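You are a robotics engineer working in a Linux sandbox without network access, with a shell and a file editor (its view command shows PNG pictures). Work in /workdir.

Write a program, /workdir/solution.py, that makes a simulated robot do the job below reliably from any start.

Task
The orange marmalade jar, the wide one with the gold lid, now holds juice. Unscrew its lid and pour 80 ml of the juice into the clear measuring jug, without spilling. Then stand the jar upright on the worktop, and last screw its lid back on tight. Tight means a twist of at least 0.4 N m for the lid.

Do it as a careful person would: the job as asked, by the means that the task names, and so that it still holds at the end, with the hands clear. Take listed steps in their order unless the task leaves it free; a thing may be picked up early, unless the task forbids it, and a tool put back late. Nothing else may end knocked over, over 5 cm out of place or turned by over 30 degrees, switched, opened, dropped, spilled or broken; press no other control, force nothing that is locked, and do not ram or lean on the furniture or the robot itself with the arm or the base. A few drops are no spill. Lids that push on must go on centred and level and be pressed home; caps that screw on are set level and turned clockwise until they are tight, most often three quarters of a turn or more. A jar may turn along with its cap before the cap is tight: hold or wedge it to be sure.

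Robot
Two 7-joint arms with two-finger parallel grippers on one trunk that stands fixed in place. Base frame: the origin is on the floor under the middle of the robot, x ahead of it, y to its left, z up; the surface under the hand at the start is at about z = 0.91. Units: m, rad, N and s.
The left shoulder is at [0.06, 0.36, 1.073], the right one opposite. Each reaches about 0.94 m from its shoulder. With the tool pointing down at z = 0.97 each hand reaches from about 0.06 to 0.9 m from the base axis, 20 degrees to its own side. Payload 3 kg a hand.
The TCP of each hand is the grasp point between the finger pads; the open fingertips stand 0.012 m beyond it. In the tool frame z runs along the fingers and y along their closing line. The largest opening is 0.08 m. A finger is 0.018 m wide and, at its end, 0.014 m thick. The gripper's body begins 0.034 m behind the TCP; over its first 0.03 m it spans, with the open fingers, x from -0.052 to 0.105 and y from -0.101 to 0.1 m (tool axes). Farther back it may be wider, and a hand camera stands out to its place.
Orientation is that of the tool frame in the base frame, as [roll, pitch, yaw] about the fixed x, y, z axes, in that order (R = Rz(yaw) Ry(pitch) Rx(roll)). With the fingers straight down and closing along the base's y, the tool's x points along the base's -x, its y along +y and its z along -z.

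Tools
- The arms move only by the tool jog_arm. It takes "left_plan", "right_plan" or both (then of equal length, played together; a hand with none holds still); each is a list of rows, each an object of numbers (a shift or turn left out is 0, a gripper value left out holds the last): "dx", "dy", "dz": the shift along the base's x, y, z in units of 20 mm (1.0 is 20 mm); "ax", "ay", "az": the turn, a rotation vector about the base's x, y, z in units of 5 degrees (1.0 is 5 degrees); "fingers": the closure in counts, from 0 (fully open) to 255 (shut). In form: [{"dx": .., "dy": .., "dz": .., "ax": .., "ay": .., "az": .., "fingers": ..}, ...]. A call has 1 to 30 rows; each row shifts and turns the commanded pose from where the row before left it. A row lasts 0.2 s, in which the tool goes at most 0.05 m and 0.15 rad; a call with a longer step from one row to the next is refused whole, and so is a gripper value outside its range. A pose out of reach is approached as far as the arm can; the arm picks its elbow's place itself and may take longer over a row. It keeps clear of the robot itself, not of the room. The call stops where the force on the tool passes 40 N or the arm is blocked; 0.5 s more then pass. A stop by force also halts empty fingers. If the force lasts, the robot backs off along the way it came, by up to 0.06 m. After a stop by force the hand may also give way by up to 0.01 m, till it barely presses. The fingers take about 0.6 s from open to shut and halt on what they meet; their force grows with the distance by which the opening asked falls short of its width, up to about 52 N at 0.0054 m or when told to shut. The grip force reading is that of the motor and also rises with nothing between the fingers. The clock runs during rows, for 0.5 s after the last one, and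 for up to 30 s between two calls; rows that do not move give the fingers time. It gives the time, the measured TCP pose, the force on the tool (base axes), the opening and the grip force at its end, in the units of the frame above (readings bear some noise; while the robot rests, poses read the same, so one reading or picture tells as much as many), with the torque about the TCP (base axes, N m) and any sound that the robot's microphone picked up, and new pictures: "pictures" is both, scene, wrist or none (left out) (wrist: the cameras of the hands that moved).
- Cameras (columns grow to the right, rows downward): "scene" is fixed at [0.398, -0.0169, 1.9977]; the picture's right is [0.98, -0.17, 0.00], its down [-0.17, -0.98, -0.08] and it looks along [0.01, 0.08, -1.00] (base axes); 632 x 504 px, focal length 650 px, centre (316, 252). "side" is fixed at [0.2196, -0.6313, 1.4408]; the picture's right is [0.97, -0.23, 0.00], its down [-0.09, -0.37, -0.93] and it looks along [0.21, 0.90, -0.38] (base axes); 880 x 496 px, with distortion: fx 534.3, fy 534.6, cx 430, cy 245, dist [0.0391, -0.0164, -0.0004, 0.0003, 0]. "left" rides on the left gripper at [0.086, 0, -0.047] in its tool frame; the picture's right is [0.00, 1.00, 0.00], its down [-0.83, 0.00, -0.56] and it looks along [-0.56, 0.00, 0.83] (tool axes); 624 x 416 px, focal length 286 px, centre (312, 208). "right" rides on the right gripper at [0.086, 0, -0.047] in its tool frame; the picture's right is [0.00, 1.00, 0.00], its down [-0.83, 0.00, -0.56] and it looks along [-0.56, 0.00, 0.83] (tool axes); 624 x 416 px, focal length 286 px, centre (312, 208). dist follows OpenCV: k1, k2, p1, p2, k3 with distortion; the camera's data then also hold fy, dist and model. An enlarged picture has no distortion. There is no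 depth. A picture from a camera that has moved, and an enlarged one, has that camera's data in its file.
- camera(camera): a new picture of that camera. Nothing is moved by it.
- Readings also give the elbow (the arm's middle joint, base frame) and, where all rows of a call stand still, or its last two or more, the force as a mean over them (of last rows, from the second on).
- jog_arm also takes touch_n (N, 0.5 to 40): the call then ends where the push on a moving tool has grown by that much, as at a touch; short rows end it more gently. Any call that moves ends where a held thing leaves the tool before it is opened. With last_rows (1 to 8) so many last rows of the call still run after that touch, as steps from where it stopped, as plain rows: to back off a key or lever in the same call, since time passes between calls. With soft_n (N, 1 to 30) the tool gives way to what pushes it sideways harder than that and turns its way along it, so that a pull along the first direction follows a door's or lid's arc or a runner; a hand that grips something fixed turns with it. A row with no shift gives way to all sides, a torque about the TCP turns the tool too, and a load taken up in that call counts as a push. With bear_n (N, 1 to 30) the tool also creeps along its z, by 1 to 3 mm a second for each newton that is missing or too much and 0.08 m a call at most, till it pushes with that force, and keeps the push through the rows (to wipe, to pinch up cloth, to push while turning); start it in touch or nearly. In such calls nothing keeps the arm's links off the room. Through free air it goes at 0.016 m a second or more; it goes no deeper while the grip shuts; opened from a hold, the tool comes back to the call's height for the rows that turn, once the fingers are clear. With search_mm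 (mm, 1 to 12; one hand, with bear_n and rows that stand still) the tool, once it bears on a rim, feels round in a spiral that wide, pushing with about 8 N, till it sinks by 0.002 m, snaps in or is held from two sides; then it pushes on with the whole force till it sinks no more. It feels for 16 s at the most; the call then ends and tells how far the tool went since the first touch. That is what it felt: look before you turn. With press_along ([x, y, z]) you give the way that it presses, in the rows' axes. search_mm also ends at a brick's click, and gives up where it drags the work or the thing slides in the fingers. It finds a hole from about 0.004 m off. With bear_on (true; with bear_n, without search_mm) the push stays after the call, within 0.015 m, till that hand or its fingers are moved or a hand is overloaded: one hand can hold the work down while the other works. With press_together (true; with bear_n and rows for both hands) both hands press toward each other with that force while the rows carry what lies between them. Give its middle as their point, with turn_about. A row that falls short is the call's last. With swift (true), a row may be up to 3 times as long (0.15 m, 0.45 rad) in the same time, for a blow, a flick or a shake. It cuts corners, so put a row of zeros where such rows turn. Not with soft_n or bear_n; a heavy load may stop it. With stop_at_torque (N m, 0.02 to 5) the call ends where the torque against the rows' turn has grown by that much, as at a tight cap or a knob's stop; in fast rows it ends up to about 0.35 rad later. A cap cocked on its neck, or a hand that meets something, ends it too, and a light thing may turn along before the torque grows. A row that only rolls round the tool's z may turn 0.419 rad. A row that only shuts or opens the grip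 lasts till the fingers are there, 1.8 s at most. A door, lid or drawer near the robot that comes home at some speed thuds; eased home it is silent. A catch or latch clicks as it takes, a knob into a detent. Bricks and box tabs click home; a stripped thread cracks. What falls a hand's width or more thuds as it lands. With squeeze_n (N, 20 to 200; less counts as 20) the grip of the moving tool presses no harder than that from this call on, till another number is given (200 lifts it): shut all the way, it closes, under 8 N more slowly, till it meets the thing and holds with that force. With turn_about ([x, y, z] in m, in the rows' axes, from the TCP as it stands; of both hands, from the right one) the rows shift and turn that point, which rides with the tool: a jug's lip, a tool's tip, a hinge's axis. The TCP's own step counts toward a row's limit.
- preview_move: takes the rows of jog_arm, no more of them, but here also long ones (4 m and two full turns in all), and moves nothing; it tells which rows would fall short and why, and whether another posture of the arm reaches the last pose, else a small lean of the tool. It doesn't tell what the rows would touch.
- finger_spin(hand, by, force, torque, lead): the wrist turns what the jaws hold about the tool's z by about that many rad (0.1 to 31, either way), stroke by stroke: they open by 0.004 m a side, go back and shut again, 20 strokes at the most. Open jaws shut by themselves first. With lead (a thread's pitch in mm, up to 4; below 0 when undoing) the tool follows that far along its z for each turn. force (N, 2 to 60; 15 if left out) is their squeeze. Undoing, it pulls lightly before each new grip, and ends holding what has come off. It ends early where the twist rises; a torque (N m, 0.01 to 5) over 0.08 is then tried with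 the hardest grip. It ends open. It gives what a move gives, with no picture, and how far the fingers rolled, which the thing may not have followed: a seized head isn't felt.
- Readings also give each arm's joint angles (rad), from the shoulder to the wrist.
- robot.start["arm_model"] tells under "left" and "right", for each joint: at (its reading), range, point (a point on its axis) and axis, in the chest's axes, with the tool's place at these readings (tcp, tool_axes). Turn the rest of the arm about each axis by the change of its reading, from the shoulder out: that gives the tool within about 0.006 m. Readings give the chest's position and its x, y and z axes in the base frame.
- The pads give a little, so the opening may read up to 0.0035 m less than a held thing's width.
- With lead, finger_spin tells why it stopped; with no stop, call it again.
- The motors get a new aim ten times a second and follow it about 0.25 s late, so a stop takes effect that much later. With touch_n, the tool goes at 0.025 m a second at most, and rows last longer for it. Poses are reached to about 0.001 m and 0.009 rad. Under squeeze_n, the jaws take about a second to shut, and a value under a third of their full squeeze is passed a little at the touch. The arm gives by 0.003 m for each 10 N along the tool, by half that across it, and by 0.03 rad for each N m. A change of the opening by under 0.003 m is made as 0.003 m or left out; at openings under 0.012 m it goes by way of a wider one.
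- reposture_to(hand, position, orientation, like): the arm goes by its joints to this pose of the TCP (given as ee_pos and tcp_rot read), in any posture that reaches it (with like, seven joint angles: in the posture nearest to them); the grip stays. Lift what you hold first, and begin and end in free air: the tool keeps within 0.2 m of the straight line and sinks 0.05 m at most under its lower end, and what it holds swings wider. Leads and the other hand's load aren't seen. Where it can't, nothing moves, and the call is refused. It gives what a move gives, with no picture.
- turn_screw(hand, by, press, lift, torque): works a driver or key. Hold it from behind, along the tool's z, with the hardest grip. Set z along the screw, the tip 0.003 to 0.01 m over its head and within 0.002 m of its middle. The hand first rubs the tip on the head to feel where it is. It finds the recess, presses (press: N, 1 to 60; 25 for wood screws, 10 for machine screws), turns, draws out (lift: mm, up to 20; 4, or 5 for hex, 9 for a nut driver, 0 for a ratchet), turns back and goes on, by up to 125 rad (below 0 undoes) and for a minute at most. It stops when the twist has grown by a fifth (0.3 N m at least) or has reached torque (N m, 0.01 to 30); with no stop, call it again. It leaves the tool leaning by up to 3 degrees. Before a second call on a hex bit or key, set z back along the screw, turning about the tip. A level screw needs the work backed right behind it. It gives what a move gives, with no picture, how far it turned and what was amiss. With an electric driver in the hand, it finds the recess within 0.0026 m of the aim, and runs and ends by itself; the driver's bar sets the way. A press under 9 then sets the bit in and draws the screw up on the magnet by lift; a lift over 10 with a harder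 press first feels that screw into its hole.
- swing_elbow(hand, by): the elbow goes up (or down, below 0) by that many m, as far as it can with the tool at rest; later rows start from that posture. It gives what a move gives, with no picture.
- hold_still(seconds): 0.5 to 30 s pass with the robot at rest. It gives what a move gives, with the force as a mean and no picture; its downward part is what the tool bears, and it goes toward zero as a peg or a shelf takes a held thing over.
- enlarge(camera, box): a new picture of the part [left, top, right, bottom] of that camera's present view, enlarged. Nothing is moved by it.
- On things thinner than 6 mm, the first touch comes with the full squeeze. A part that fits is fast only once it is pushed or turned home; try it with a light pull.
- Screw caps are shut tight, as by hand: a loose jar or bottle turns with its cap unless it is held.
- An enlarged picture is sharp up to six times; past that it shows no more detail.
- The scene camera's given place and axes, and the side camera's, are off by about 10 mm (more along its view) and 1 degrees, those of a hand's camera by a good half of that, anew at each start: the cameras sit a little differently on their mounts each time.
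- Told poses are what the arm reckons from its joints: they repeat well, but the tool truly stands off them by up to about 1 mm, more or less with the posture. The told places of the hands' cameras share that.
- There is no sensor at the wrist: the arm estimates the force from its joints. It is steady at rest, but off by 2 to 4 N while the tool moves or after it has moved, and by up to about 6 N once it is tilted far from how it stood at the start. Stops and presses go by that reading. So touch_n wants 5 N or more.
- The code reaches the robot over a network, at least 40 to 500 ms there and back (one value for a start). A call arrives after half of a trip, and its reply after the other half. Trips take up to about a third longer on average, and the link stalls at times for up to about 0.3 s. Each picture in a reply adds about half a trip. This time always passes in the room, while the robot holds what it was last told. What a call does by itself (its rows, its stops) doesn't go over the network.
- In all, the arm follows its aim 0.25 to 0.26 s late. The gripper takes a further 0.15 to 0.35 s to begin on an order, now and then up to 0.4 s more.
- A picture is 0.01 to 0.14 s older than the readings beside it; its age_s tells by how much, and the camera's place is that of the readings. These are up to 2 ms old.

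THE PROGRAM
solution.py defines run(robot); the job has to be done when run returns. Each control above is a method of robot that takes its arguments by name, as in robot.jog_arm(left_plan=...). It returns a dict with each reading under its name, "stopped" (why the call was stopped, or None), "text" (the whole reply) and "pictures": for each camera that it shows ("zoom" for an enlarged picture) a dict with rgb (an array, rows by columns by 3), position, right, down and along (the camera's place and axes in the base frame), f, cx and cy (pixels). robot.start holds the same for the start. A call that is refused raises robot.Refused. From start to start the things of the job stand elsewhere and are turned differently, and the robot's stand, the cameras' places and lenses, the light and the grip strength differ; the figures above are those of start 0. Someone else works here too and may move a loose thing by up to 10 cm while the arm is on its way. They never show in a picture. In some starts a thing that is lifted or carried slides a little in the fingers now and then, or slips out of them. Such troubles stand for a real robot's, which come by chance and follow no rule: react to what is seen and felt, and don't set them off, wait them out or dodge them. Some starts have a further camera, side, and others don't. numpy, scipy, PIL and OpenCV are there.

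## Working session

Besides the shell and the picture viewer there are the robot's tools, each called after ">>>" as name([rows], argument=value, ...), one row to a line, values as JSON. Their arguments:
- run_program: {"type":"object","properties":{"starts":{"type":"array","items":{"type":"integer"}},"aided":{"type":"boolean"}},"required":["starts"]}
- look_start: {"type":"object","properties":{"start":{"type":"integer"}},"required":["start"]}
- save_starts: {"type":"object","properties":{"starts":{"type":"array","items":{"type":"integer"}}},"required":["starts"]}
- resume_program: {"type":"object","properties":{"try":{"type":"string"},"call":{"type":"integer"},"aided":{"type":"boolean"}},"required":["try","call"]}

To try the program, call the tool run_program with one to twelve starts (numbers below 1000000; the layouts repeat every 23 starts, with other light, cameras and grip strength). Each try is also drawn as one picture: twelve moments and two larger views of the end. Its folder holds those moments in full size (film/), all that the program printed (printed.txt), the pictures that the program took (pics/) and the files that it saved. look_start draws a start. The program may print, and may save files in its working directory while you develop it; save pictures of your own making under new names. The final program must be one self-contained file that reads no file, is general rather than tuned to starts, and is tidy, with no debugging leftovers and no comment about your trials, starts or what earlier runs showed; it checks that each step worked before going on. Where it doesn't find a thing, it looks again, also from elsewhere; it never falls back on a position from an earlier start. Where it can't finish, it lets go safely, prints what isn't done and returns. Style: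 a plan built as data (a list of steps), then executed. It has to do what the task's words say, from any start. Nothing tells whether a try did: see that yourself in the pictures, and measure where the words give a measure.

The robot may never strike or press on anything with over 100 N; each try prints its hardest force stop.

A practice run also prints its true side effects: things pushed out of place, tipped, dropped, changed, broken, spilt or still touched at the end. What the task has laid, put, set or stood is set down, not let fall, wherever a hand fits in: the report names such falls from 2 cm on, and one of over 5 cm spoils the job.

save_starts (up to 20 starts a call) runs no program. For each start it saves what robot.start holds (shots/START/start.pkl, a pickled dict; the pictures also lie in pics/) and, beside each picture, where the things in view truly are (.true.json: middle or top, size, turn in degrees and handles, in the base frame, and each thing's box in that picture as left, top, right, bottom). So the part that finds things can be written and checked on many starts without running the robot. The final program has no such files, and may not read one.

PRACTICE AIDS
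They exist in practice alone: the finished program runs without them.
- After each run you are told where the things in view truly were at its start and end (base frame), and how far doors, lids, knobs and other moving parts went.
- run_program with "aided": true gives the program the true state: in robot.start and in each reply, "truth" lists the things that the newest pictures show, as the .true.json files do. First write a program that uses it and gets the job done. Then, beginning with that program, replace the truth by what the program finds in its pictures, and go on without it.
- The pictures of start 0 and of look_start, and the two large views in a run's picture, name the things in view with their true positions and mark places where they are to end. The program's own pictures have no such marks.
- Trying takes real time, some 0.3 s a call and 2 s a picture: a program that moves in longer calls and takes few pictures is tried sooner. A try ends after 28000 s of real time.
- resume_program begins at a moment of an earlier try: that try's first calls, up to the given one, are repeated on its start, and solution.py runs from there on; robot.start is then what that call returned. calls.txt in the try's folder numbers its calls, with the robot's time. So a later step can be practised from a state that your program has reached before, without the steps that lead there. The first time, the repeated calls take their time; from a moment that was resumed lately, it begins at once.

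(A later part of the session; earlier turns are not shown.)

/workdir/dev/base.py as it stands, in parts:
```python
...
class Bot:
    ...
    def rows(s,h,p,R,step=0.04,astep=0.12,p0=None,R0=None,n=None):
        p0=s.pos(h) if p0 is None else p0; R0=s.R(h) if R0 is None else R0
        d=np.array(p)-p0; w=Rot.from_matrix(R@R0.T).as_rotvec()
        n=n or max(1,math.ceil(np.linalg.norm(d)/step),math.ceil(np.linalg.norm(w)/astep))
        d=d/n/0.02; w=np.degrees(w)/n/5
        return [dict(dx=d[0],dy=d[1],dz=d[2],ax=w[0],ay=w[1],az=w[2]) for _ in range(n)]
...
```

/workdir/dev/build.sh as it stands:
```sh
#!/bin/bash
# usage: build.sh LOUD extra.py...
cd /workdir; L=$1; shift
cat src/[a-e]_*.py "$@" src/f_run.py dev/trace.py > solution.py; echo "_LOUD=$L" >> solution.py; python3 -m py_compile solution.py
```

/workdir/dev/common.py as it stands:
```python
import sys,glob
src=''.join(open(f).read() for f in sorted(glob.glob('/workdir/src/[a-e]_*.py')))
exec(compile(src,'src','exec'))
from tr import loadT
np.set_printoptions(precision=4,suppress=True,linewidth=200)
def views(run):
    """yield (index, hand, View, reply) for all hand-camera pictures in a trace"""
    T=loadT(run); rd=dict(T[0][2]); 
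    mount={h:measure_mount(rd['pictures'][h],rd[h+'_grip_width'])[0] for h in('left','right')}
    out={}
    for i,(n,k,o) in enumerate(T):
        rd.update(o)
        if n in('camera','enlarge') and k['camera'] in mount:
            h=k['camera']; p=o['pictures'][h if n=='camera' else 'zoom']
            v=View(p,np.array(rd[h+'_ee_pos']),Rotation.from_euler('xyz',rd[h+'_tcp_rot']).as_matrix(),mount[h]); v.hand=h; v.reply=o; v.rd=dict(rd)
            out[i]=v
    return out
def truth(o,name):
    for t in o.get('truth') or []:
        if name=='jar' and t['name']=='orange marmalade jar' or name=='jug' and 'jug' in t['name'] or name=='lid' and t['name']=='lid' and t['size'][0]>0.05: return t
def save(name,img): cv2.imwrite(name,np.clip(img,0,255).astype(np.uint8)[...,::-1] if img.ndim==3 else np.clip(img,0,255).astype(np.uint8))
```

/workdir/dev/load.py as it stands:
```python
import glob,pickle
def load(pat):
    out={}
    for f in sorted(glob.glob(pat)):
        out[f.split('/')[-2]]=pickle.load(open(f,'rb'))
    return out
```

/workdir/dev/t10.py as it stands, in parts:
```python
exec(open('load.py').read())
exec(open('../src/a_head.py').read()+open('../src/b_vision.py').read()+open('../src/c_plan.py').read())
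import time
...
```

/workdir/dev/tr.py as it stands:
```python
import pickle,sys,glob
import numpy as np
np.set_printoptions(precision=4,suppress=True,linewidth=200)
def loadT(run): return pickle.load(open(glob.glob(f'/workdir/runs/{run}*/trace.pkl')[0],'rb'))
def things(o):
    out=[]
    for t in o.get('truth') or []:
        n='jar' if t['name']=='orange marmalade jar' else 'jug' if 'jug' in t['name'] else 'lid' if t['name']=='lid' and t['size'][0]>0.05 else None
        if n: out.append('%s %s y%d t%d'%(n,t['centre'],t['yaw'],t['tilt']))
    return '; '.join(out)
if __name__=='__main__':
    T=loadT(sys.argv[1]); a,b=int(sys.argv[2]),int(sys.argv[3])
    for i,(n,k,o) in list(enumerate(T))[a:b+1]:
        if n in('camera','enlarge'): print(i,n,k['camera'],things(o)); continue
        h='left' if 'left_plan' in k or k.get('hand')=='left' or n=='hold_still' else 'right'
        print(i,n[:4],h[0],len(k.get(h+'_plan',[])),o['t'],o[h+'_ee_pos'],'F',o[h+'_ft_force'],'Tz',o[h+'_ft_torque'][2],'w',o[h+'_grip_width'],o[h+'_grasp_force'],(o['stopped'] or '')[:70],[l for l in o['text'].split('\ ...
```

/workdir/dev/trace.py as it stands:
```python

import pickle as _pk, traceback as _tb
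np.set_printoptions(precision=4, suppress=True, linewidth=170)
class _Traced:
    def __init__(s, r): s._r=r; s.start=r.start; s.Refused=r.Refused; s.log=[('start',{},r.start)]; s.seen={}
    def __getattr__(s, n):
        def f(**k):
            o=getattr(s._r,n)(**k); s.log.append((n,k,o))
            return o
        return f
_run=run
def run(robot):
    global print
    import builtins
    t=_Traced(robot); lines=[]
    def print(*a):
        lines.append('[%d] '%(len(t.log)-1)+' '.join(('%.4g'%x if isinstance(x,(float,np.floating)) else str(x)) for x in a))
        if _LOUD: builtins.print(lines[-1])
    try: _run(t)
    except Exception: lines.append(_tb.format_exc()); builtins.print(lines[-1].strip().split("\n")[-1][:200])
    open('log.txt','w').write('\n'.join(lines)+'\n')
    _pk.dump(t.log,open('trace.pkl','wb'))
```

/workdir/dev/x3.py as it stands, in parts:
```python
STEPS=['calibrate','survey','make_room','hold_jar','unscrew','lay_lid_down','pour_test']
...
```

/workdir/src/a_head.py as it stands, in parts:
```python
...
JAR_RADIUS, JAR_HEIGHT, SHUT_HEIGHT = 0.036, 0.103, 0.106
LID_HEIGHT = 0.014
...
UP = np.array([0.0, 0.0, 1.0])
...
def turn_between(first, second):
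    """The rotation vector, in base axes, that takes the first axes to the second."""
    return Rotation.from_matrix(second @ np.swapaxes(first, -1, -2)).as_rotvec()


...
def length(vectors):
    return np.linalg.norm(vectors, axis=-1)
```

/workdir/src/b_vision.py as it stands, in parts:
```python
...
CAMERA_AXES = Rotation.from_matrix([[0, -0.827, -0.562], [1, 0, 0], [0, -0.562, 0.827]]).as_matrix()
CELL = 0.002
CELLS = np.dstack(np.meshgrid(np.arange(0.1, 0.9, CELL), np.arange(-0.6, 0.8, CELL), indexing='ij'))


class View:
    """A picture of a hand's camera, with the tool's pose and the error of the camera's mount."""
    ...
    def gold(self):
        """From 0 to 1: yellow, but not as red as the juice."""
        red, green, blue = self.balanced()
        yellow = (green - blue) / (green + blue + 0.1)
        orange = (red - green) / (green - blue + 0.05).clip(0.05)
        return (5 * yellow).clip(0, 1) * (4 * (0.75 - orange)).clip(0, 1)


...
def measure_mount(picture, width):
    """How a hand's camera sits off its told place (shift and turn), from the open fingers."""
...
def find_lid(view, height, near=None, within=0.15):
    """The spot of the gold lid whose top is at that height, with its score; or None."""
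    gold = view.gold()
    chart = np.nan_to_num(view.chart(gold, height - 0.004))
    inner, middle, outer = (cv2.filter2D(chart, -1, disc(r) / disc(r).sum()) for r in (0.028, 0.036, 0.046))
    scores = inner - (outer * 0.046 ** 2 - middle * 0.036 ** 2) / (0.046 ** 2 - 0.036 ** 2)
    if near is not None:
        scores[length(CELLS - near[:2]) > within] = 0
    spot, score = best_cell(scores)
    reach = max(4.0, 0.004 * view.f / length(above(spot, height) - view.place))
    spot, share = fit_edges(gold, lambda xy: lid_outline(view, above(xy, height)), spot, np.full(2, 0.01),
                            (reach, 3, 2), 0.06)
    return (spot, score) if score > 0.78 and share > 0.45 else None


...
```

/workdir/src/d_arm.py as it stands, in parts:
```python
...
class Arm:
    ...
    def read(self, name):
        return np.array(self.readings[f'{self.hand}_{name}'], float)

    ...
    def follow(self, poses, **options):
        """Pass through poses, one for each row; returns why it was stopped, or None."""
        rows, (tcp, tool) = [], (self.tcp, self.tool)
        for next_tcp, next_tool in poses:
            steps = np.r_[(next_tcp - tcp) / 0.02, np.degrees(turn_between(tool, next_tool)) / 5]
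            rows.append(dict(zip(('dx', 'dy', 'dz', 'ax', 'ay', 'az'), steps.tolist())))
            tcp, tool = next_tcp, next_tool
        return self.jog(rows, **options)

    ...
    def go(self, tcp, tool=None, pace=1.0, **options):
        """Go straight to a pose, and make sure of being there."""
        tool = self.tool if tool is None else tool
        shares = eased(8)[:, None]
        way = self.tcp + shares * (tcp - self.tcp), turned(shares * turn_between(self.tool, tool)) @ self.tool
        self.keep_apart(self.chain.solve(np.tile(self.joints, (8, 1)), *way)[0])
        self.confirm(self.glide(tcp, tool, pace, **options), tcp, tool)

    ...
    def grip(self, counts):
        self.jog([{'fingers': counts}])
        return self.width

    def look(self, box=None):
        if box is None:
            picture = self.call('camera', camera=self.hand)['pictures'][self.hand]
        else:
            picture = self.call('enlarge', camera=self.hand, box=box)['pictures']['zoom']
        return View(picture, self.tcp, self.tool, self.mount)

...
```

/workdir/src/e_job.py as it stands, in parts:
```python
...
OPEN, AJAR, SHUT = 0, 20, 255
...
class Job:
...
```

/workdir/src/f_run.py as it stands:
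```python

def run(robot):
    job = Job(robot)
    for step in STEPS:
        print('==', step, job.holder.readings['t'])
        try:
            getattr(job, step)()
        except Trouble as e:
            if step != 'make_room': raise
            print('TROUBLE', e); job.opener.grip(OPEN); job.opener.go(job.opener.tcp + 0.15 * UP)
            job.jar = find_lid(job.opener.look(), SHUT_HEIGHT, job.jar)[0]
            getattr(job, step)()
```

View /tmp/a.png

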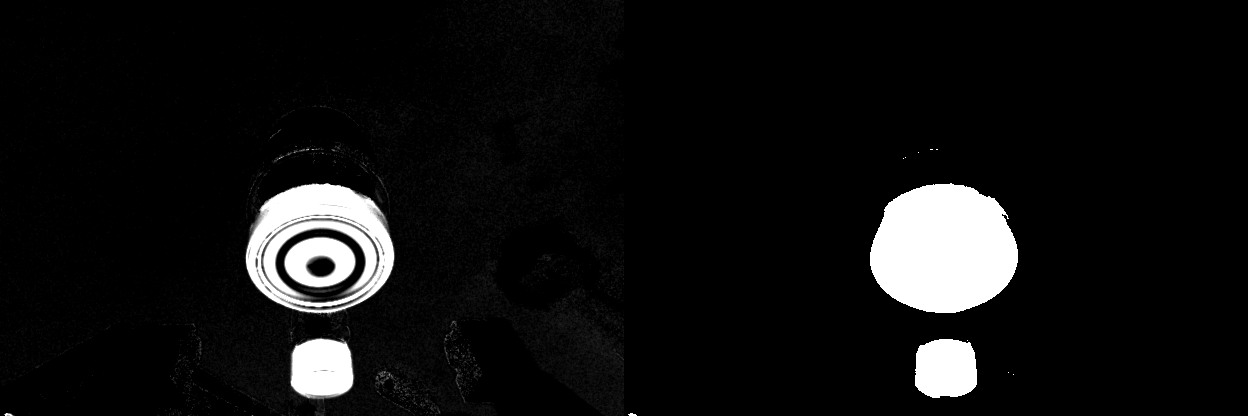

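```bash
cd /workdir; python3 - <<'EOF'
p='src/b_vision.py'; s=open(p).read()
s=s.replace('''        """From 0 to 1: yellow, but not as red as the juice."""''','''        """From 0 to 1: yellow, but not as red as the juice; white glints within count too."""''')
s=s.replace('''        return (5 * yellow).clip(0, 1) * (4 * (0.75 - orange)).clip(0, 1)
''','''        gold = (5 * yellow).clip(0, 1) * (4 * (0.75 - orange)).clip(0, 1)
        return np.maximum(gold, ndimage.binary_erosion(ndimage.binary_fill_holes(gold > 0.5), iterations=2))
''')
s=s.replace("return (spot, score) if score > 0.78 and share > 0.45 else None","DBG[:] = spot, score, share\n    return (spot, score) if score > 0.78 and share > 0.45 else None")
s=s.replace("CELL = 0.002\n","CELL = 0.002\nDBG = []\n")
open(p,'w').write(s)
EOF
cd dev; cat > t14.py <<'EOF'
from common import *
from load import load
for run in ('012','014','015','016','017'):
    for i,v in views(run).items():
        t=truth(v.reply,'lid')
        if not t or abs(t['centre'][2]-1.009)>0.003 and abs(t['centre'][2]-.917)>0.003: continue
        h=SHUT_HEIGHT if t['centre'][2]>0.95 else LID_HEIGHT
        r=find_lid(v,h); print(run,i,v.hand,'z%.3f'%v.tcp[2],h,np.round(1000*(DBG[0]-t['centre'][:2]),1),'%.2f %.2f'%tuple(DBG[1:]))
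for k,ds in load('../runs/010_*/data.pkl').items():
    M={h:measure_mount([d for d in ds if d['hand']==h][0]['pic'],0.0801) for h in ('left','right')}
    tr=[t for d in ds for t in d['truth']]; J=np.array([t for t in tr if 'marm' in t['name']][0]['centre'][:2])
    line=[]
    for d in ds[2:]:
        v=View(d['pic'],d['pos'],d['R'],M[d['hand']][0]); find_lid(v,SHUT_HEIGHT)
        line.append('%5.1f %5.1f %.2f %.2f|'%(*(1000*(DBG[0]-J)),*DBG[1:]))
    print(k[9:].ljust(2),*line)
EOF
python3 t14.py
```

```text
012 2 left z1.353 0.106 [-3.7  1.4] 0.95 0.94
012 4 right z1.353 0.106 [1.9 1.5] 0.98 0.94
012 6 left z1.354 0.106 [421. 230.] 0.07 0.00
012 8 right z1.353 0.106 [2.4 0.5] 0.97 0.89
012 11 right z1.156 0.106 [ 0.9 -0.2] 0.99 0.78
012 13 right z1.056 0.106 [0.4 0.1] 0.99 0.86
012 23 right z1.067 0.106 [ 0.8 -0.2] 1.00 0.69
014 3 left z1.353 0.106 [-3.5  1.6] 0.95 0.97
014 4 right z1.353 0.106 [2.4 1.2] 0.98 0.97
014 7 left z1.353 0.106 [-195.  878.] 0.06 0.00
014 8 right z1.353 0.106 [2.9 0.5] 0.97 0.90
014 11 right z1.156 0.106 [ 1.1 -0.3] 0.99 0.78
014 13 right z1.056 0.106 [ 0.5 -0.2] 0.99 0.72
015 3 left z1.353 0.106 [-3.3  1.8] 0.96 0.93
015 4 right z1.353 0.106 [1.8 0.7] 0.98 0.99
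015 7 left z1.353 0.106 [421. 230.] 0.06 0.00
015 8 right z1.354 0.106 [2.3 0.5] 0.97 0.93
015 11 right z1.156 0.106 [ 0.6 -0.5] 0.99 0.76
015 13 right z1.056 0.106 [0.4 0.2] 0.99 0.90
015 23 right z1.067 0.106 [ 1.  -0.4] 0.98 0.69
015 28 left z1.137 0.106 [2.3 0.1] 0.99 0.69
015 30 left z1.027 0.106 [ 2.3 -0.2] 0.98 0.56
015 32 left z0.967 0.106 [ 2.4 -0.2] 0.73 0.75
015 36 left z0.967 0.106 [ 1.7 -0.7] 0.98 0.46
015 39 right z1.156 0.106 [ 1.  -0.9] 0.98 0.83
015 41 right z1.056 0.106 [ 0.6 -0.5] 0.99 0.85
015 45 right z1.017 0.106 [-0.3 -0.1] 0.94 0.53
015 73 left z0.967 0.014 [368.3 300.1] 0.48 0.31
015 76 right z1.063 0.014 [0.8 0.2] 1.00 0.85
015 78 right z0.964 0.014 [0.1 0.4] 1.00 0.92
015 103 left z0.967 0.106 [2.2 0.2] 0.95 0.24
015 111 left z0.967 0.106 [ 1.6 -0.2] 0.98 0.31
015 122 left z0.967 0.106 [1.6 0. ] 0.99 0.35
015 125 left z0.967 0.106 [2.3 0.2] 0.72 0.76
017 3 left z1.353 0.106 [-3.3  1.7] 0.95 0.99
017 4 right z1.353 0.106 [2.1 1.2] 0.98 0.94
017 7 left z1.353 0.106 [421. 228.] 0.08 0.00
017 8 right z1.353 0.106 [2.2 0.4] 0.97 0.92
017 11 right z1.156 0.106 [ 0.7 -0.4] 1.00 0.79
017 13 right z1.056 0.106 [0.4 0.2] 1.00 0.82
017 16 right z1.206 0.106 [ 0.9 -0.8] 0.99 0.78
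017 19 right z1.156 0.106 [ 0.8 -0.1] 0.99 0.78
017 21 right z1.056 0.106 [ 0.7 -0.2] 0.99 0.76
1    2.7   3.1 0.97 0.83|   2.7  -2.1 0.99 1.00|   1.0  -0.9 0.99 0.93|   0.4  -0.3 1.00 0.86|   0.2  -0.3 0.99 0.96|
11  -0.8  -0.2 0.98 0.97|  -1.6   1.8 0.99 1.00|   0.7  -0.8 0.99 0.92|  -0.5  -0.6 0.99 0.97|  -0.3  -1.1 1.00 0.81|
13 387.5 -54.1 0.73 0.19|  -0.6   2.0 0.98 0.94|   0.2   0.8 0.99 0.86|  -0.0   0.2 1.00 0.93|  -0.1  -0.4 1.00 0.89|
14   0.1  -2.2 0.98 0.93|  -2.4   1.5 0.98 1.00|  -1.1   0.4 0.99 0.90|  -0.5   0.1 1.00 0.86|   0.1  -0.5 1.00 0.88|
18   0.9  -1.2 1.00 0.97|  -2.3  -1.7 0.99 0.94|  -0.6  -1.3 1.00 0.94|  -0.4  -0.0 1.00 0.92|   0.2  -0.4 0.98 0.78|
19  -0.7  -3.9 0.81 0.50|  -1.2   2.7 0.98 1.00|  -0.9   1.3 1.00 0.96|  -1.0  -0.2 1.00 0.69|  -0.1   0.2 1.00 0.76|
2   -1.5  -1.5 0.97 0.97|   1.9  -1.5 1.01 0.96|   1.3   0.4 0.99 0.90|   0.4   0.1 0.99 0.94|   0.3   0.4 0.99 0.90|
21   1.2   3.2 0.98 1.00|  -0.8   0.9 0.99 1.00|   0.7  -0.1 0.99 0.96|  -0.7   0.2 0.99 0.93|  -0.1  -0.5 1.01 0.86|
22   1.9   1.1 0.94 0.61|  -0.3   2.1 1.00 1.00|   0.2   0.2 0.99 0.94|  -0.2   0.0 0.99 0.96|   0.0  -0.9 0.98 0.94|
5   -4.0   2.4 0.94 0.97|   1.7   0.9 0.98 0.99|   1.0  -0.2 0.99 0.89|   0.2   0.1 0.99 0.83|   0.2   0.5 0.98 0.93|
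7   -2.2  -0.2 0.87 0.88|  -2.1   3.0 0.97 0.99|  -0.3   1.5 1.00 0.96|   0.1   0.8 0.99 0.83|  -0.1   0.6 0.96 0.72|
9   -1.5  -1.0 0.96 0.99|   3.8   1.1 0.99 0.97|   2.2  -0.1 0.99 0.99|   0.1   0.1 0.98 1.00|   0.1   0.4 0.99 1.00|
```

```bash
cd /workdir; dev/build.sh False dev/x3.py
```

```text
(no output)
```

>>> run_program(starts=[5], aided=true)

```text
start 5: the program ran to its end; ended at 38 s after 26 calls; force stops 0; side effects: none; picture: runs/018_start5/film.png
truly, at the start (base frame, m): orange marmalade jar middle [0.477, -0.148, 0.961], turned -93.0 degrees; measuring jug middle [0.437, 0.065, 0.982], turned -39.0 degrees; main worktop top [0.69, 0.186, 0.91], turned 90.0 degrees; lid middle [0.565, -0.203, 1.004], turned 110.0 degrees; lid middle [0.477, -0.148, 1.009], turned -93.0 degrees; spice jar middle [0.565, -0.203, 0.96], turned 110.0 degrees; salt shaker middle [0.65, -0.273, 0.954], turned 90.0 degrees; blender plug middle [0.58, 0.247, 0.978], turned 0.0 degrees; blender rotor middle [0.643, -0.046, 0.942], turned to 0.0 degrees (shut 0.0, open 360.0); potato masher middle [0.888, -0.216, 0.939], turned 102.0 degrees
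truly, at the end (base frame, m): orange marmalade jar middle [0.389, -0.18, 0.961], turned -93.0 degrees; measuring jug middle [0.437, 0.065, 0.982], turned -39.0 degrees; main worktop top [0.69, 0.186, 0.91], turned 90.0 degrees; lid middle [0.389, -0.18, 1.009], turned -93.0 degrees; front right burner knob middle [0.567, -0.515, 0.926], turned to 230.0 degrees (shut 0.0, open 245.0); lid middle [0.565, -0.203, 1.004], turned 110.0 degrees
truly, parts that move: blender rotor turns from 0 (shut) to 360 (open) degrees: 0 at the start, 0 to 0 on the way, 0 at the end; front right burner knob turns from 0 (shut) to 245 (open) degrees: 230 at the start, 230 to 230 on the way, 230 at the end; back right burner knob turns from 0 (shut) to 245 (open) degrees: 0 at the start, 0 to 0 on the way, 0 at the end
Refused: row 20 steps farther than a row can; nothing moved
```

```bash
cd /workdir; cat runs/018_start5/log.txt | cut -c1-160; cd dev; python3 tr.py 018 22 30 | cut -c1-200; python3 - <<'EOF'
from tr import *
T=loadT('018'); print(T[-1][2]['left_joint angles'],T[-1][2]['left_tcp_rot'])
EOF
```

```text
[0] == calibrate 0
[0] == survey 0
[8] survey [ 0.4793 -0.1472] [0.426 0.076] 0.7313 0.3261
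[8] == make_room 9.5
[8] station [ 0.39 -0.18] -8.575 1.194
[20] set down stopped in row 7 (right hand): the force on the tool changed by as much as was asked; the commanded pose now lies on the row's line, as far along 
[24] == hold_jar 32.7
Traceback (most recent call last):
  File "solution.py", line 770, in run
    try: _run(t)
         ~~~~^^^
  File "solution.py", line 746, in run
    getattr(job, step)()
    ~~~~~~~~~~~~~~~~~~^^
  File "solution.py", line 653, in hold_jar
    self.holder.swing(self.posture)
    ~~~~~~~~~~~~~~~~~^^^^^^^^^^^^^^
  File "solution.py", line 527, in swing
    self.confirm(self.follow(zip(tcps, tools)), tcps[-1], tools[-1])
                 ~~~~~~~~~~~^^^^^^^^^^^^^^^^^^
  File "solution.py", line 492, in follow
    return self.jog(rows, **options)
           ~~~~~~~~^^^^^^^^^^^^^^^^^
  File "solution.py", line 480, in jog
    stopped = self.call('jog_arm', **{f'{self.hand}_plan': rows[first:first + 30]}, **options)['stopped']
              ~~~~~~~~~^^^^^^^^^^^^^^^^^^^^^^^^^^^^^^^^^^^^^^^^^^^^^^^^^^^^^^^^^^^^^^^^^^^^^^^
  File "solution.py", line 473, in call
    reply = getattr(self.robot, name)(**arguments)
  File "solution.py", line 759, in f
    o=getattr(s._r,n)(**k); s.log.append((n,k,o))
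Refused: row 20 steps farther than a row can; nothing moved

22 jog_ r 3 30.6 [0.3901, -0.1801, 1.0672] F [0.1, 0.5, 0.0] Tz -0.14 w 0.0799 0.2  
23 camera right jar [0.389, -0.18, 0.961] y-93 t0; jug [0.437, 0.065, 0.982] y-39 t0; lid [0.389, -0.18, 1.009] y-93 t0
24 jog_ r 7 32.7 [0.3908, -0.18, 1.2171] F [-0.4, 0.1, 0.0] Tz -0.06 w 0.0799 0.1  
25 jog_ r 25 38.3 [0.3799, -0.479, 1.2995] F [0.3, -0.8, 0.9] Tz -0.06 w 0.0799 0.0  
[0.169, -0.504, -0.072, 1.346, -0.051, 2.302, 0.077] [3.138, -0.002, -3.138]
```

```bash
cd /workdir; python3 - <<'EOF'
p='src/d_arm.py'; s=open(p).read()
s=s.replace('''            steps = np.r_[(next_tcp - tcp) / 0.02, np.degrees(turn_between(tool, next_tool)) / 5]
            rows.append(dict(zip(('dx', 'dy', 'dz', 'ax', 'ay', 'az'), steps.tolist())))
''','''            shift, turn = next_tcp - tcp, turn_between(tool, next_tool)
            parts = int(max(length(shift) / 0.048, length(turn) / 0.145)) + 1
            steps = np.r_[shift / 0.02, np.degrees(turn) / 5] / parts
            rows += [dict(zip(('dx', 'dy', 'dz', 'ax', 'ay', 'az'), steps.tolist()))] * parts
''')
open(p,'w').write(s)
EOF
dev/build.sh False dev/x3.py
```

```text
(no output)
```

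>>> run_program(starts=[5], aided=true)

```text
start 5: the program ran to its end; ended at 41 s after 30 calls; force stops 0; side effects: none; picture: runs/019_start5/film.png
truly, at the start (base frame, m): orange marmalade jar middle [0.477, -0.148, 0.961], turned -93.0 degrees; measuring jug middle [0.437, 0.065, 0.982], turned -39.0 degrees; main worktop top [0.69, 0.186, 0.91], turned 90.0 degrees; lid middle [0.565, -0.203, 1.004], turned 110.0 degrees; lid middle [0.477, -0.148, 1.009], turned -93.0 degrees; spice jar middle [0.565, -0.203, 0.96], turned 110.0 degrees; salt shaker middle [0.65, -0.273, 0.954], turned 90.0 degrees; blender plug middle [0.58, 0.247, 0.978], turned 0.0 degrees; blender rotor middle [0.643, -0.046, 0.942], turned to 0.0 degrees (shut 0.0, open 360.0); potato masher middle [0.888, -0.216, 0.939], turned 102.0 degrees
truly, at the end (base frame, m): orange marmalade jar middle [0.43, -0.165, 0.961], turned -94.0 degrees; measuring jug middle [0.437, 0.065, 0.982], turned -39.0 degrees; main worktop top [0.69, 0.186, 0.91], turned 90.0 degrees; lid middle [0.43, -0.165, 1.009], turned -94.0 degrees; lid middle [0.565, -0.203, 1.004], turned 110.0 degrees; spice jar middle [0.565, -0.203, 0.96], turned 110.0 degrees; salt shaker middle [0.65, -0.273, 0.954], turned 90.0 degrees; blender rotor middle [0.643, -0.046, 0.942], turned to 0.0 degrees (shut 0.0, open 360.0); front right burner knob middle [0.567, -0.515, 0.926], turned to 230.0 degrees (shut 0.0, open 245.0); potato masher middle [0.888, -0.216, 0.939], turned 102.0 degrees; blender plug middle [0.58, 0.247, 0.978], turned 0.0 degrees
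truly, parts that move: blender rotor turns from 0 (shut) to 360 (open) degrees: 0 at the start, 0 to 0 on the way, 0 at the end; front right burner knob turns from 0 (shut) to 245 (open) degrees: 230 at the start, 230 to 230 on the way, 230 at the end
<run_path>.Trouble: the right hand did not get to [ 0.43  -0.165  1.037] (stopped in row 3 (right hand): the held thing left the tool; the commanded pose is now the measured one)
```

```bash
cd /workdir; cat runs/019_start5/log.txt | head -12| cut -c1-160; cd dev; python3 tr.py 019 12 32 | cut -c1-200;  python3 tr.py 014 14 20 | cut -c1-200
```

```text
[0] == calibrate 0
[0] == survey 0
[8] survey [ 0.4791 -0.1469] [0.426 0.076] 0.6988 0.31
[8] == make_room 9.5
[8] station [ 0.39 -0.18] -8.575 1.194
[18] TROUBLE the right hand did not get to [ 0.39  -0.18   1.037] (stopped in row 7 (right hand): the held thing left the tool; the commanded pose is now the me
[21] station [ 0.39 -0.18] -8.575 1.194
Traceback (most recent call last):
  File "solution.py", line 748, in run
    getattr(job, step)()
    ~~~~~~~~~~~~~~~~~~^^
  File "solution.py", line 646, in make_room
12 jog_ r 5 17.4 [0.4782, -0.1479, 1.0561] F [-0.3, 0.2, -0.2] Tz 0.03 w 0.0799 0.0  
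13 camera right jar [0.477, -0.148, 0.961] y-93 t0; jug [0.437, 0.065, 0.982] y-39 t0; lid [0.477, -0.148, 1.009] y-93 t0
14 jog_ r 2 18.8 [0.4768, -0.1481, 1.0413] F [0.5, 0.0, 0.6] Tz 0.02 w 0.0799 0.1  
15 jog_ r 2 20.4 [0.4771, -0.148, 1.0173] F [-0.3, -0.5, 1.2] Tz 0.1 w 0.0799 0.1  
16 jog_ r 1 22.4 [0.4772, -0.1478, 1.0173] F [0.4, 0.5, 1.0] Tz 0.12 w 0.0601 47.0  
17 jog_ r 3 23.6 [0.4774, -0.1476, 1.0366] F [-0.6, -0.6, -2.9] Tz -0.11 w 0.0601 47.0  
18 jog_ r 7 25.5 [0.3929, -0.179, 1.0376] F [0.1, 1.1, 0.1] Tz -0.02 w 0.0112 0.1 stopped in row 7 (right hand): the held thing left the tool; the comma 
19 jog_ r 1 26.9 [0.3931, -0.1792, 1.0374] F [0.1, 0.7, -0.4] Tz 0.01 w 0.0799 0.1  
20 jog_ r 7 28.9 [0.3925, -0.179, 1.1876] F [-0.3, -0.4, -0.5] Tz -0.07 w 0.0799 0.1  
21 camera right jar [0.43, -0.165, 0.961] y-95 t0; jug [0.437, 0.065, 0.982] y-39 t0; lid [0.43, -0.165, 1.009] y-95 t0
22 jog_ l 2 30.4 [0.2998, 0.3602, 1.4997] F [-2.0, 0.9, 0.5] Tz 0.04 w 0.0799 0.1  
23 jog_ r 10 33.0 [0.4314, -0.1651, 1.156] F [-0.5, -0.1, 0.3] Tz 0.02 w 0.0799 0.1  
24 camera right jar [0.43, -0.165, 0.961] y-95 t0; jug [0.437, 0.065, 0.982] y-39 t0; lid [0.43, -0.165, 1.009] y-95 t0
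25 jog_ r 5 34.8 [0.4297, -0.1643, 1.0558] F [0.2, -0.4, -0.6] Tz 0.04 w 0.0799 0.1  
26 camera right jar [0.43, -0.165, 0.961] y-95 t0; jug [0.437, 0.065, 0.982] y-39 t0; lid [0.43, -0.165, 1.009] y-95 t0
27 jog_ r 2 35.9 [0.4294, -0.1647, 1.0416] F [0.0, -0.4, 0.3] Tz 0.1 w 0.0799 0.0  
28 jog_ r 2 37.5 [0.4303, -0.1649, 1.0169] F [-0.2, 0.8, 1.2] Tz 0.11 w 0.0799 0.2  
29 jog_ r 1 39.2 [0.4303, -0.1647, 1.017] F [0.4, 0.8, 1.0] Tz 0.1 w 0.0601 47.2  
30 jog_ r 3 40.6 [0.4296, -0.1651, 1.0368] F [-0.3, 0.2, -0.9] Tz -0.01 w 0.0158 0.1 stopped in row 3 (right hand): the held thing left the tool; the comma 
14 jog_ r 2 19.1 [0.4775, -0.1486, 1.0409] F [-0.1, 0.2, 0.6] Tz -0.05 w 0.0799 0.1  
15 jog_ r 2 20.6 [0.4766, -0.148, 1.0172] F [-0.2, 0.4, 0.6] Tz 0.07 w 0.0799 0.0  
16 jog_ r 1 22.7 [0.4769, -0.1479, 1.0173] F [-0.6, -0.2, -0.4] Tz 0.12 w 0.0601 47.0  
17 jog_ r 3 23.9 [0.4768, -0.1477, 1.0372] F [-0.1, 0.0, -3.5] Tz -0.07 w 0.0601 47.1  
18 jog_ r 4 25.2 [0.4503, -0.1802, 1.0371] F [0.4, -0.1, -0.4] Tz -0.04 w 0.0 31.8 stopped in row 4 (right hand): the held thing left the tool; the comma 
```

```bash
cd /workdir; cat > src/f_run.py <<'EOF'


def run(robot):
    job = Job(robot)
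    for step in STEPS:
        print('==', step, job.holder.readings['t'])
        for k in range(6):
            try:
                getattr(job, step)(); break
            except Trouble as e:
                if step != 'make_room': raise
                print('TROUBLE', e); job.opener.grip(OPEN); job.opener.go(job.opener.tcp + 0.15 * UP)
                job.jar = find_lid(job.opener.look(), SHUT_HEIGHT, job.jar)[0]
EOF
dev/build.sh False dev/x3.py; for s in 4 11 18; do ls shots/$s/pics | tr '\n' ' '; echo; done
```

```text
000_left.json 000_left.png 000_left.true.json 000_right.json 000_right.png 000_right.true.json 000_scene.json 000_scene.png 000_scene.true.json 000_side.json 000_side.png 000_side.true.json 
000_left.json 000_left.png 000_left.true.json 000_right.json 000_right.png 000_right.true.json 000_scene.json 000_scene.png 000_scene.true.json 000_side.json 000_side.png 000_side.true.json 
000_left.json 000_left.png 000_left.true.json 000_right.json 000_right.png 000_right.true.json 000_scene.json 000_scene.png 000_scene.true.json 000_side.json 000_side.png 000_side.true.json 
```

>>> run_program(starts=[5,11,18], aided=true)

```text
start 5: the program ran to its end; ended at 74 s after 47 calls; force stops 1, the hardest at 48 N; side effects: jam jar is still touched; jam jar/cap is still touched; picture: runs/020_start5/film.png
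truly, at the start (base frame, m): orange marmalade jar middle [0.477, -0.148, 0.961], turned -93.0 degrees; measuring jug middle [0.437, 0.065, 0.982], turned -39.0 degrees; main worktop top [0.69, 0.186, 0.91], turned 90.0 degrees; lid middle [0.565, -0.203, 1.004], turned 110.0 degrees; lid middle [0.477, -0.148, 1.009], turned -93.0 degrees; spice jar middle [0.565, -0.203, 0.96], turned 110.0 degrees; salt shaker middle [0.65, -0.273, 0.954], turned 90.0 degrees; blender plug middle [0.58, 0.247, 0.978], turned 0.0 degrees; blender rotor middle [0.643, -0.046, 0.942], turned to 0.0 degrees (shut 0.0, open 360.0); potato masher middle [0.888, -0.216, 0.939], turned 102.0 degrees
truly, at the end (base frame, m): orange marmalade jar middle [0.41, -0.197, 0.972], turned -62.0 degrees; measuring jug middle [0.437, 0.065, 0.982], turned -39.0 degrees; main worktop top [0.69, 0.186, 0.91], turned 90.0 degrees; lid middle [0.405, -0.193, 1.02], turned -46.0 degrees; lid middle [0.565, -0.203, 1.004], turned 110.0 degrees; spice jar middle [0.565, -0.203, 0.96], turned 110.0 degrees; salt shaker middle [0.65, -0.273, 0.954], turned 90.0 degrees; blender rotor middle [0.643, -0.046, 0.942], turned to 0.0 degrees (shut 0.0, open 360.0); front right burner knob middle [0.567, -0.515, 0.926], turned to 230.0 degrees (shut 0.0, open 245.0)
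truly, parts that move: blender rotor turns from 0 (shut) to 360 (open) degrees: 0 at the start, 0 to 0 on the way, 0 at the end; front right burner knob turns from 0 (shut) to 245 (open) degrees: 230 at the start, 230 to 230 on the way, 230 at the end; back right burner knob turns from 0 (shut) to 245 (open) degrees: 0 at the start, 0 to 0 on the way, 0 at the end
<run_path>.Trouble: the right arm would meet the other one

start 11: the program ran to its end; ended at 75 s after 47 calls; force stops 1, the hardest at 45 N; side effects: jam jar is still touched; jam jar/cap is still touched; picture: runs/020_start11/film.png
truly, at the start (base frame, m): orange marmalade jar middle [0.275, -0.057, 0.961], turned -105.0 degrees; measuring jug middle [0.323, 0.103, 0.982], turned -21.0 degrees; main worktop top [0.69, 0.186, 0.91], turned 90.0 degrees; blender plug middle [0.58, 0.247, 0.978], turned 0.0 degrees; lid middle [0.565, -0.223, 1.004], turned 110.0 degrees; lid middle [0.275, -0.057, 1.009], turned -105.0 degrees; spice jar middle [0.565, -0.223, 0.96], turned 110.0 degrees
truly, at the end (base frame, m): orange marmalade jar middle [0.298, -0.127, 0.966], turned -102.0 degrees; measuring jug middle [0.323, 0.103, 0.982], turned -21.0 degrees; main worktop top [0.69, 0.186, 0.91], turned 90.0 degrees; lid middle [0.301, -0.124, 1.014], turned -46.0 degrees; lid middle [0.565, -0.223, 1.004], turned 110.0 degrees; spice jar middle [0.565, -0.223, 0.96], turned 110.0 degrees; blender rotor middle [0.643, -0.046, 0.942], turned to 0.0 degrees (shut 0.0, open 360.0); salt shaker middle [0.65, -0.293, 0.954], turned 90.0 degrees
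truly, parts that move: blender rotor turns from 0 (shut) to 360 (open) degrees: 0 at the start, 0 to 0 on the way, 0 at the end; front right burner knob turns from 0 (shut) to 245 (open) degrees: 230 at the start, 230 to 230 on the way, 230 at the end; back right burner knob turns from 0 (shut) to 245 (open) degrees: 0 at the start, 0 to 0 on the way, 0 at the end
<run_path>.Trouble: the right arm would meet the other one

start 18: the program ran to its end; ended at 259 s after 162 calls; force stops 0; side effects: jam jar is still touched; picture: runs/020_start18/film.png
truly, at the start (base frame, m): orange marmalade jar middle [0.329, -0.02, 0.961], turned -61.0 degrees; measuring jug middle [0.352, 0.158, 0.982], turned -23.0 degrees; main worktop top [0.74, 0.136, 0.91], turned 90.0 degrees; lid middle [0.329, -0.02, 1.009], turned -61.0 degrees; blender plug middle [0.63, 0.197, 0.978], turned 0.0 degrees
truly, at the end (base frame, m): orange marmalade jar middle [0.316, 0.145, 1.119], turned -19.0 degrees; measuring jug middle [0.352, 0.158, 0.982], turned -23.0 degrees; main worktop top [0.74, 0.136, 0.91], turned 90.0 degrees; blender plug middle [0.63, 0.197, 0.978], turned 0.0 degrees; lid middle [0.454, -0.199, 0.917], turned 112.0 degrees; lid middle [0.615, -0.249, 1.004], turned 110.0 degrees
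truly, parts that move: blender rotor turns from 0 (shut) to 360 (open) degrees: 0 at the start, 0 to 0 on the way, 0 at the end; front right burner knob turns from 0 (shut) to 245 (open) degrees: 230 at the start, 230 to 230 on the way, 230 at the end
```

```bash
cd /workdir; cat runs/020_start5/log.txt | head -16| cut -c1-200; cd dev; python3 tr.py 020_start5 37 48 | cut -c1-260;  python3 tr.py 020_start11 42 48 | cut -c1-260; python3 tr.py 020_start18 22 45 | cut -c1-200
```

```text
[0] == calibrate 0
[0] == survey 0
[8] survey [ 0.4793 -0.1472] [0.426 0.076] 0.7318 0.3174
[8] == make_room 9.5
[8] station [ 0.39 -0.18] -8.575 1.194
[20] set down stopped in row 7 (right hand): the force on the tool changed by as much as was asked; the commanded pose now lies on the row's line, as far along as the tool got [-0.0005  0.0001  0.001 
[24] == hold_jar 33.1
[27] swung [-0.1971  0.0055  0.1992  0.0044 -0.0094  0.0108  0.0062]
[28] seen (array([ 0.3915, -0.1815]), np.float32(0.98459655))
[30] seen (array([ 0.3911, -0.1814]), np.float32(0.98354864))
[32] close [ 0.3901 -0.1814  1.0164] 0.9583
[36] == unscrew 56.6
[46] stroke stopped in row 14 (left hand): the force on the tool passed its limit at 48 N (the readings are from after the stop) (hand on the other arm); the commanded pose is now the measured one [ 0
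Traceback (most recent call last):
  File "solution.py", line 773, in run
    try: _run(t)
37 jog_ r 13 59.9 [0.3896, -0.1815, 1.24] F [0.7, -0.8, -0.3] Tz 0.12 w 0.0799 0.1  
38 jog_ r 5 61.5 [0.3902, -0.1816, 1.1557] F [-0.7, 0.2, -0.9] Tz 0.03 w 0.0799 0.1  
39 camera right jar [0.389, -0.181, 0.961] y-93 t0; jug [0.437, 0.065, 0.982] y-39 t0; lid [0.389, -0.181, 1.009] y-93 t0
40 jog_ r 5 63.2 [0.3884, -0.1801, 1.0563] F [0.8, -0.1, 0.5] Tz 0.07 w 0.0799 0.0  
41 camera right jar [0.389, -0.181, 0.961] y-93 t0; jug [0.437, 0.065, 0.982] y-39 t0; lid [0.389, -0.181, 1.009] y-93 t0
42 jog_ r 2 64.4 [0.3889, -0.1809, 1.041] F [-0.6, 0.5, 1.7] Tz 0.1 w 0.0799 0.0  
43 jog_ r 2 66.0 [0.389, -0.1803, 1.0163] F [0.3, 0.5, 0.7] Tz -0.01 w 0.0799 0.1  
44 jog_ r 1 67.7 [0.3889, -0.1804, 1.0168] F [0.2, 0.7, 0.9] Tz 0.06 w 0.0601 46.4  
45 camera right jar [0.389, -0.181, 0.961] y-93 t0; jug [0.437, 0.065, 0.982] y-39 t0; lid [0.389, -0.181, 1.009] y-93 t0
46 jog_ r 17 71.0 [0.3922, -0.183, 1.0193] F [-3.4, -18.9, -0.4] Tz 0.18 w 0.0597 46.6 stopped in row 14 (left hand): the force on the tool passed its limit  
47 jog_ r 1 73.7 [0.3931, -0.1892, 1.0206] F [1.0, -6.5, -0.9] Tz -0.05 w 0.0739 3.2  
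42 jog_ r 2 66.9 [0.301, -0.1195, 1.0411] F [-1.0, 0.6, 1.1] Tz -0.04 w 0.0798 0.1  
43 jog_ r 2 68.6 [0.3, -0.1207, 1.0171] F [-1.2, -0.1, 1.5] Tz 0.05 w 0.0798 0.1  
44 jog_ r 1 70.4 [0.3003, -0.1205, 1.0174] F [-0.7, 0.7, 1.1] Tz -0.03 w 0.0596 53.1  
45 camera right jar [0.3, -0.12, 0.961] y-107 t0; jug [0.323, 0.103, 0.982] y-21 t0; lid [0.3, -0.12, 1.009] y-107 t0
46 jog_ r 17 73.8 [0.3028, -0.1194, 1.0179] F [0.8, -6.4, 0.6] Tz -0.93 w 0.0598 52.6 stopped in row 13 (right hand): the force on the tool passed its limit 
47 jog_ r 1 75.4 [0.3032, -0.1161, 1.0199] F [-0.8, -2.5, 1.6] Tz -0.32 w 0.0745 3.4  
22 jog_ r 3 30.2 [0.3589, -0.0899, 1.0666] F [1.1, -1.3, 0.1] Tz -0.08 w 0.0796 0.0  
23 camera right jar [0.361, -0.09, 0.961] y-61 t0; jug [0.352, 0.158, 0.982] y-23 t0; lid [0.361, -0.09, 1.009] y-61 t0
24 jog_ r 7 32.4 [0.36, -0.0895, 1.2172] F [0.7, -1.0, -0.9] Tz -0.05 w 0.0796 0.0  
25 jog_ r 16 36.2 [0.3803, -0.4804, 1.3009] F [1.1, -1.3, 0.3] Tz -0.01 w 0.0796 0.0  
26 jog_ l 30 42.8 [0.4308, 0.0646, 1.2684] F [0.4, -1.7, -3.0] Tz 0.21 w 0.08 0.1  
27 jog_ l 13 46.0 [0.2958, -0.0834, 1.1373] F [0.9, 0.4, -0.8] Tz -0.06 w 0.08 0.1  
28 camera left jar [0.361, -0.09, 0.961] y-61 t0; jug [0.352, 0.158, 0.982] y-23 t0; lid [0.361, -0.09, 1.009] y-61 t0
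29 jog_ l 6 48.1 [0.2995, -0.0837, 1.0268] F [0.3, 0.0, 0.6] Tz -0.11 w 0.08 0.1  
30 camera left jar [0.361, -0.09, 0.961] y-61 t0; jug [0.352, 0.158, 0.982] y-23 t0; lid [0.361, -0.09, 1.009] y-61 t0
31 jog_ l 4 49.8 [0.3, -0.0829, 0.9667] F [2.1, -2.7, 0.7] Tz 0.25 w 0.08 0.1  
32 camera left jar [0.361, -0.09, 0.961] y-61 t0; jug [0.352, 0.158, 0.982] y-23 t0; lid [0.361, -0.09, 1.009] y-61 t0
33 jog_ l 2 50.9 [0.3154, -0.0847, 0.9672] F [0.5, -2.0, -1.3] Tz 0.28 w 0.08 0.1  
34 jog_ l 6 52.7 [0.3601, -0.0906, 0.9674] F [1.7, -0.3, -2.2] Tz -0.09 w 0.08 0.0  
35 jog_ l 1 54.4 [0.3601, -0.0906, 0.9675] F [2.4, -1.1, -1.9] Tz 0.02 w 0.0708 47.3  
36 camera left jar [0.362, -0.091, 0.961] y-60 t0; jug [0.352, 0.158, 0.982] y-23 t0; lid [0.362, -0.091, 1.009] y-60 t0
37 jog_ r 16 58.3 [0.364, -0.0905, 1.2405] F [0.2, -1.5, -0.1] Tz -0.02 w 0.0796 0.1  
38 jog_ r 5 59.9 [0.3635, -0.0912, 1.1555] F [0.1, 0.3, 1.0] Tz -0.22 w 0.0796 0.1  
39 camera right jar [0.362, -0.091, 0.961] y-60 t0; jug [0.352, 0.158, 0.982] y-23 t0; lid [0.362, -0.091, 1.009] y-60 t0
40 jog_ r 5 61.7 [0.363, -0.0907, 1.0563] F [0.8, -0.6, -0.1] Tz 0.01 w 0.0796 0.0  
41 camera right jar [0.362, -0.091, 0.961] y-60 t0; jug [0.352, 0.158, 0.982] y-23 t0; lid [0.362, -0.091, 1.009] y-60 t0
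42 jog_ r 2 62.9 [0.362, -0.0908, 1.0405] F [-0.4, -0.5, 0.0] Tz 0.04 w 0.0796 0.0  
43 jog_ r 2 64.5 [0.363, -0.0913, 1.018] F [-0.4, -1.9, 0.6] Tz -0.03 w 0.0796 0.1  
44 jog_ r 1 66.2 [0.3628, -0.0915, 1.0181] F [-1.5, -1.9, 1.0] Tz -0.13 w 0.06 47.0  
45 camera right jar [0.362, -0.09, 0.961] y-60 t0; jug [0.352, 0.158, 0.982] y-23 t0; lid [0.362, -0.09, 1.009] y-60 t0
```

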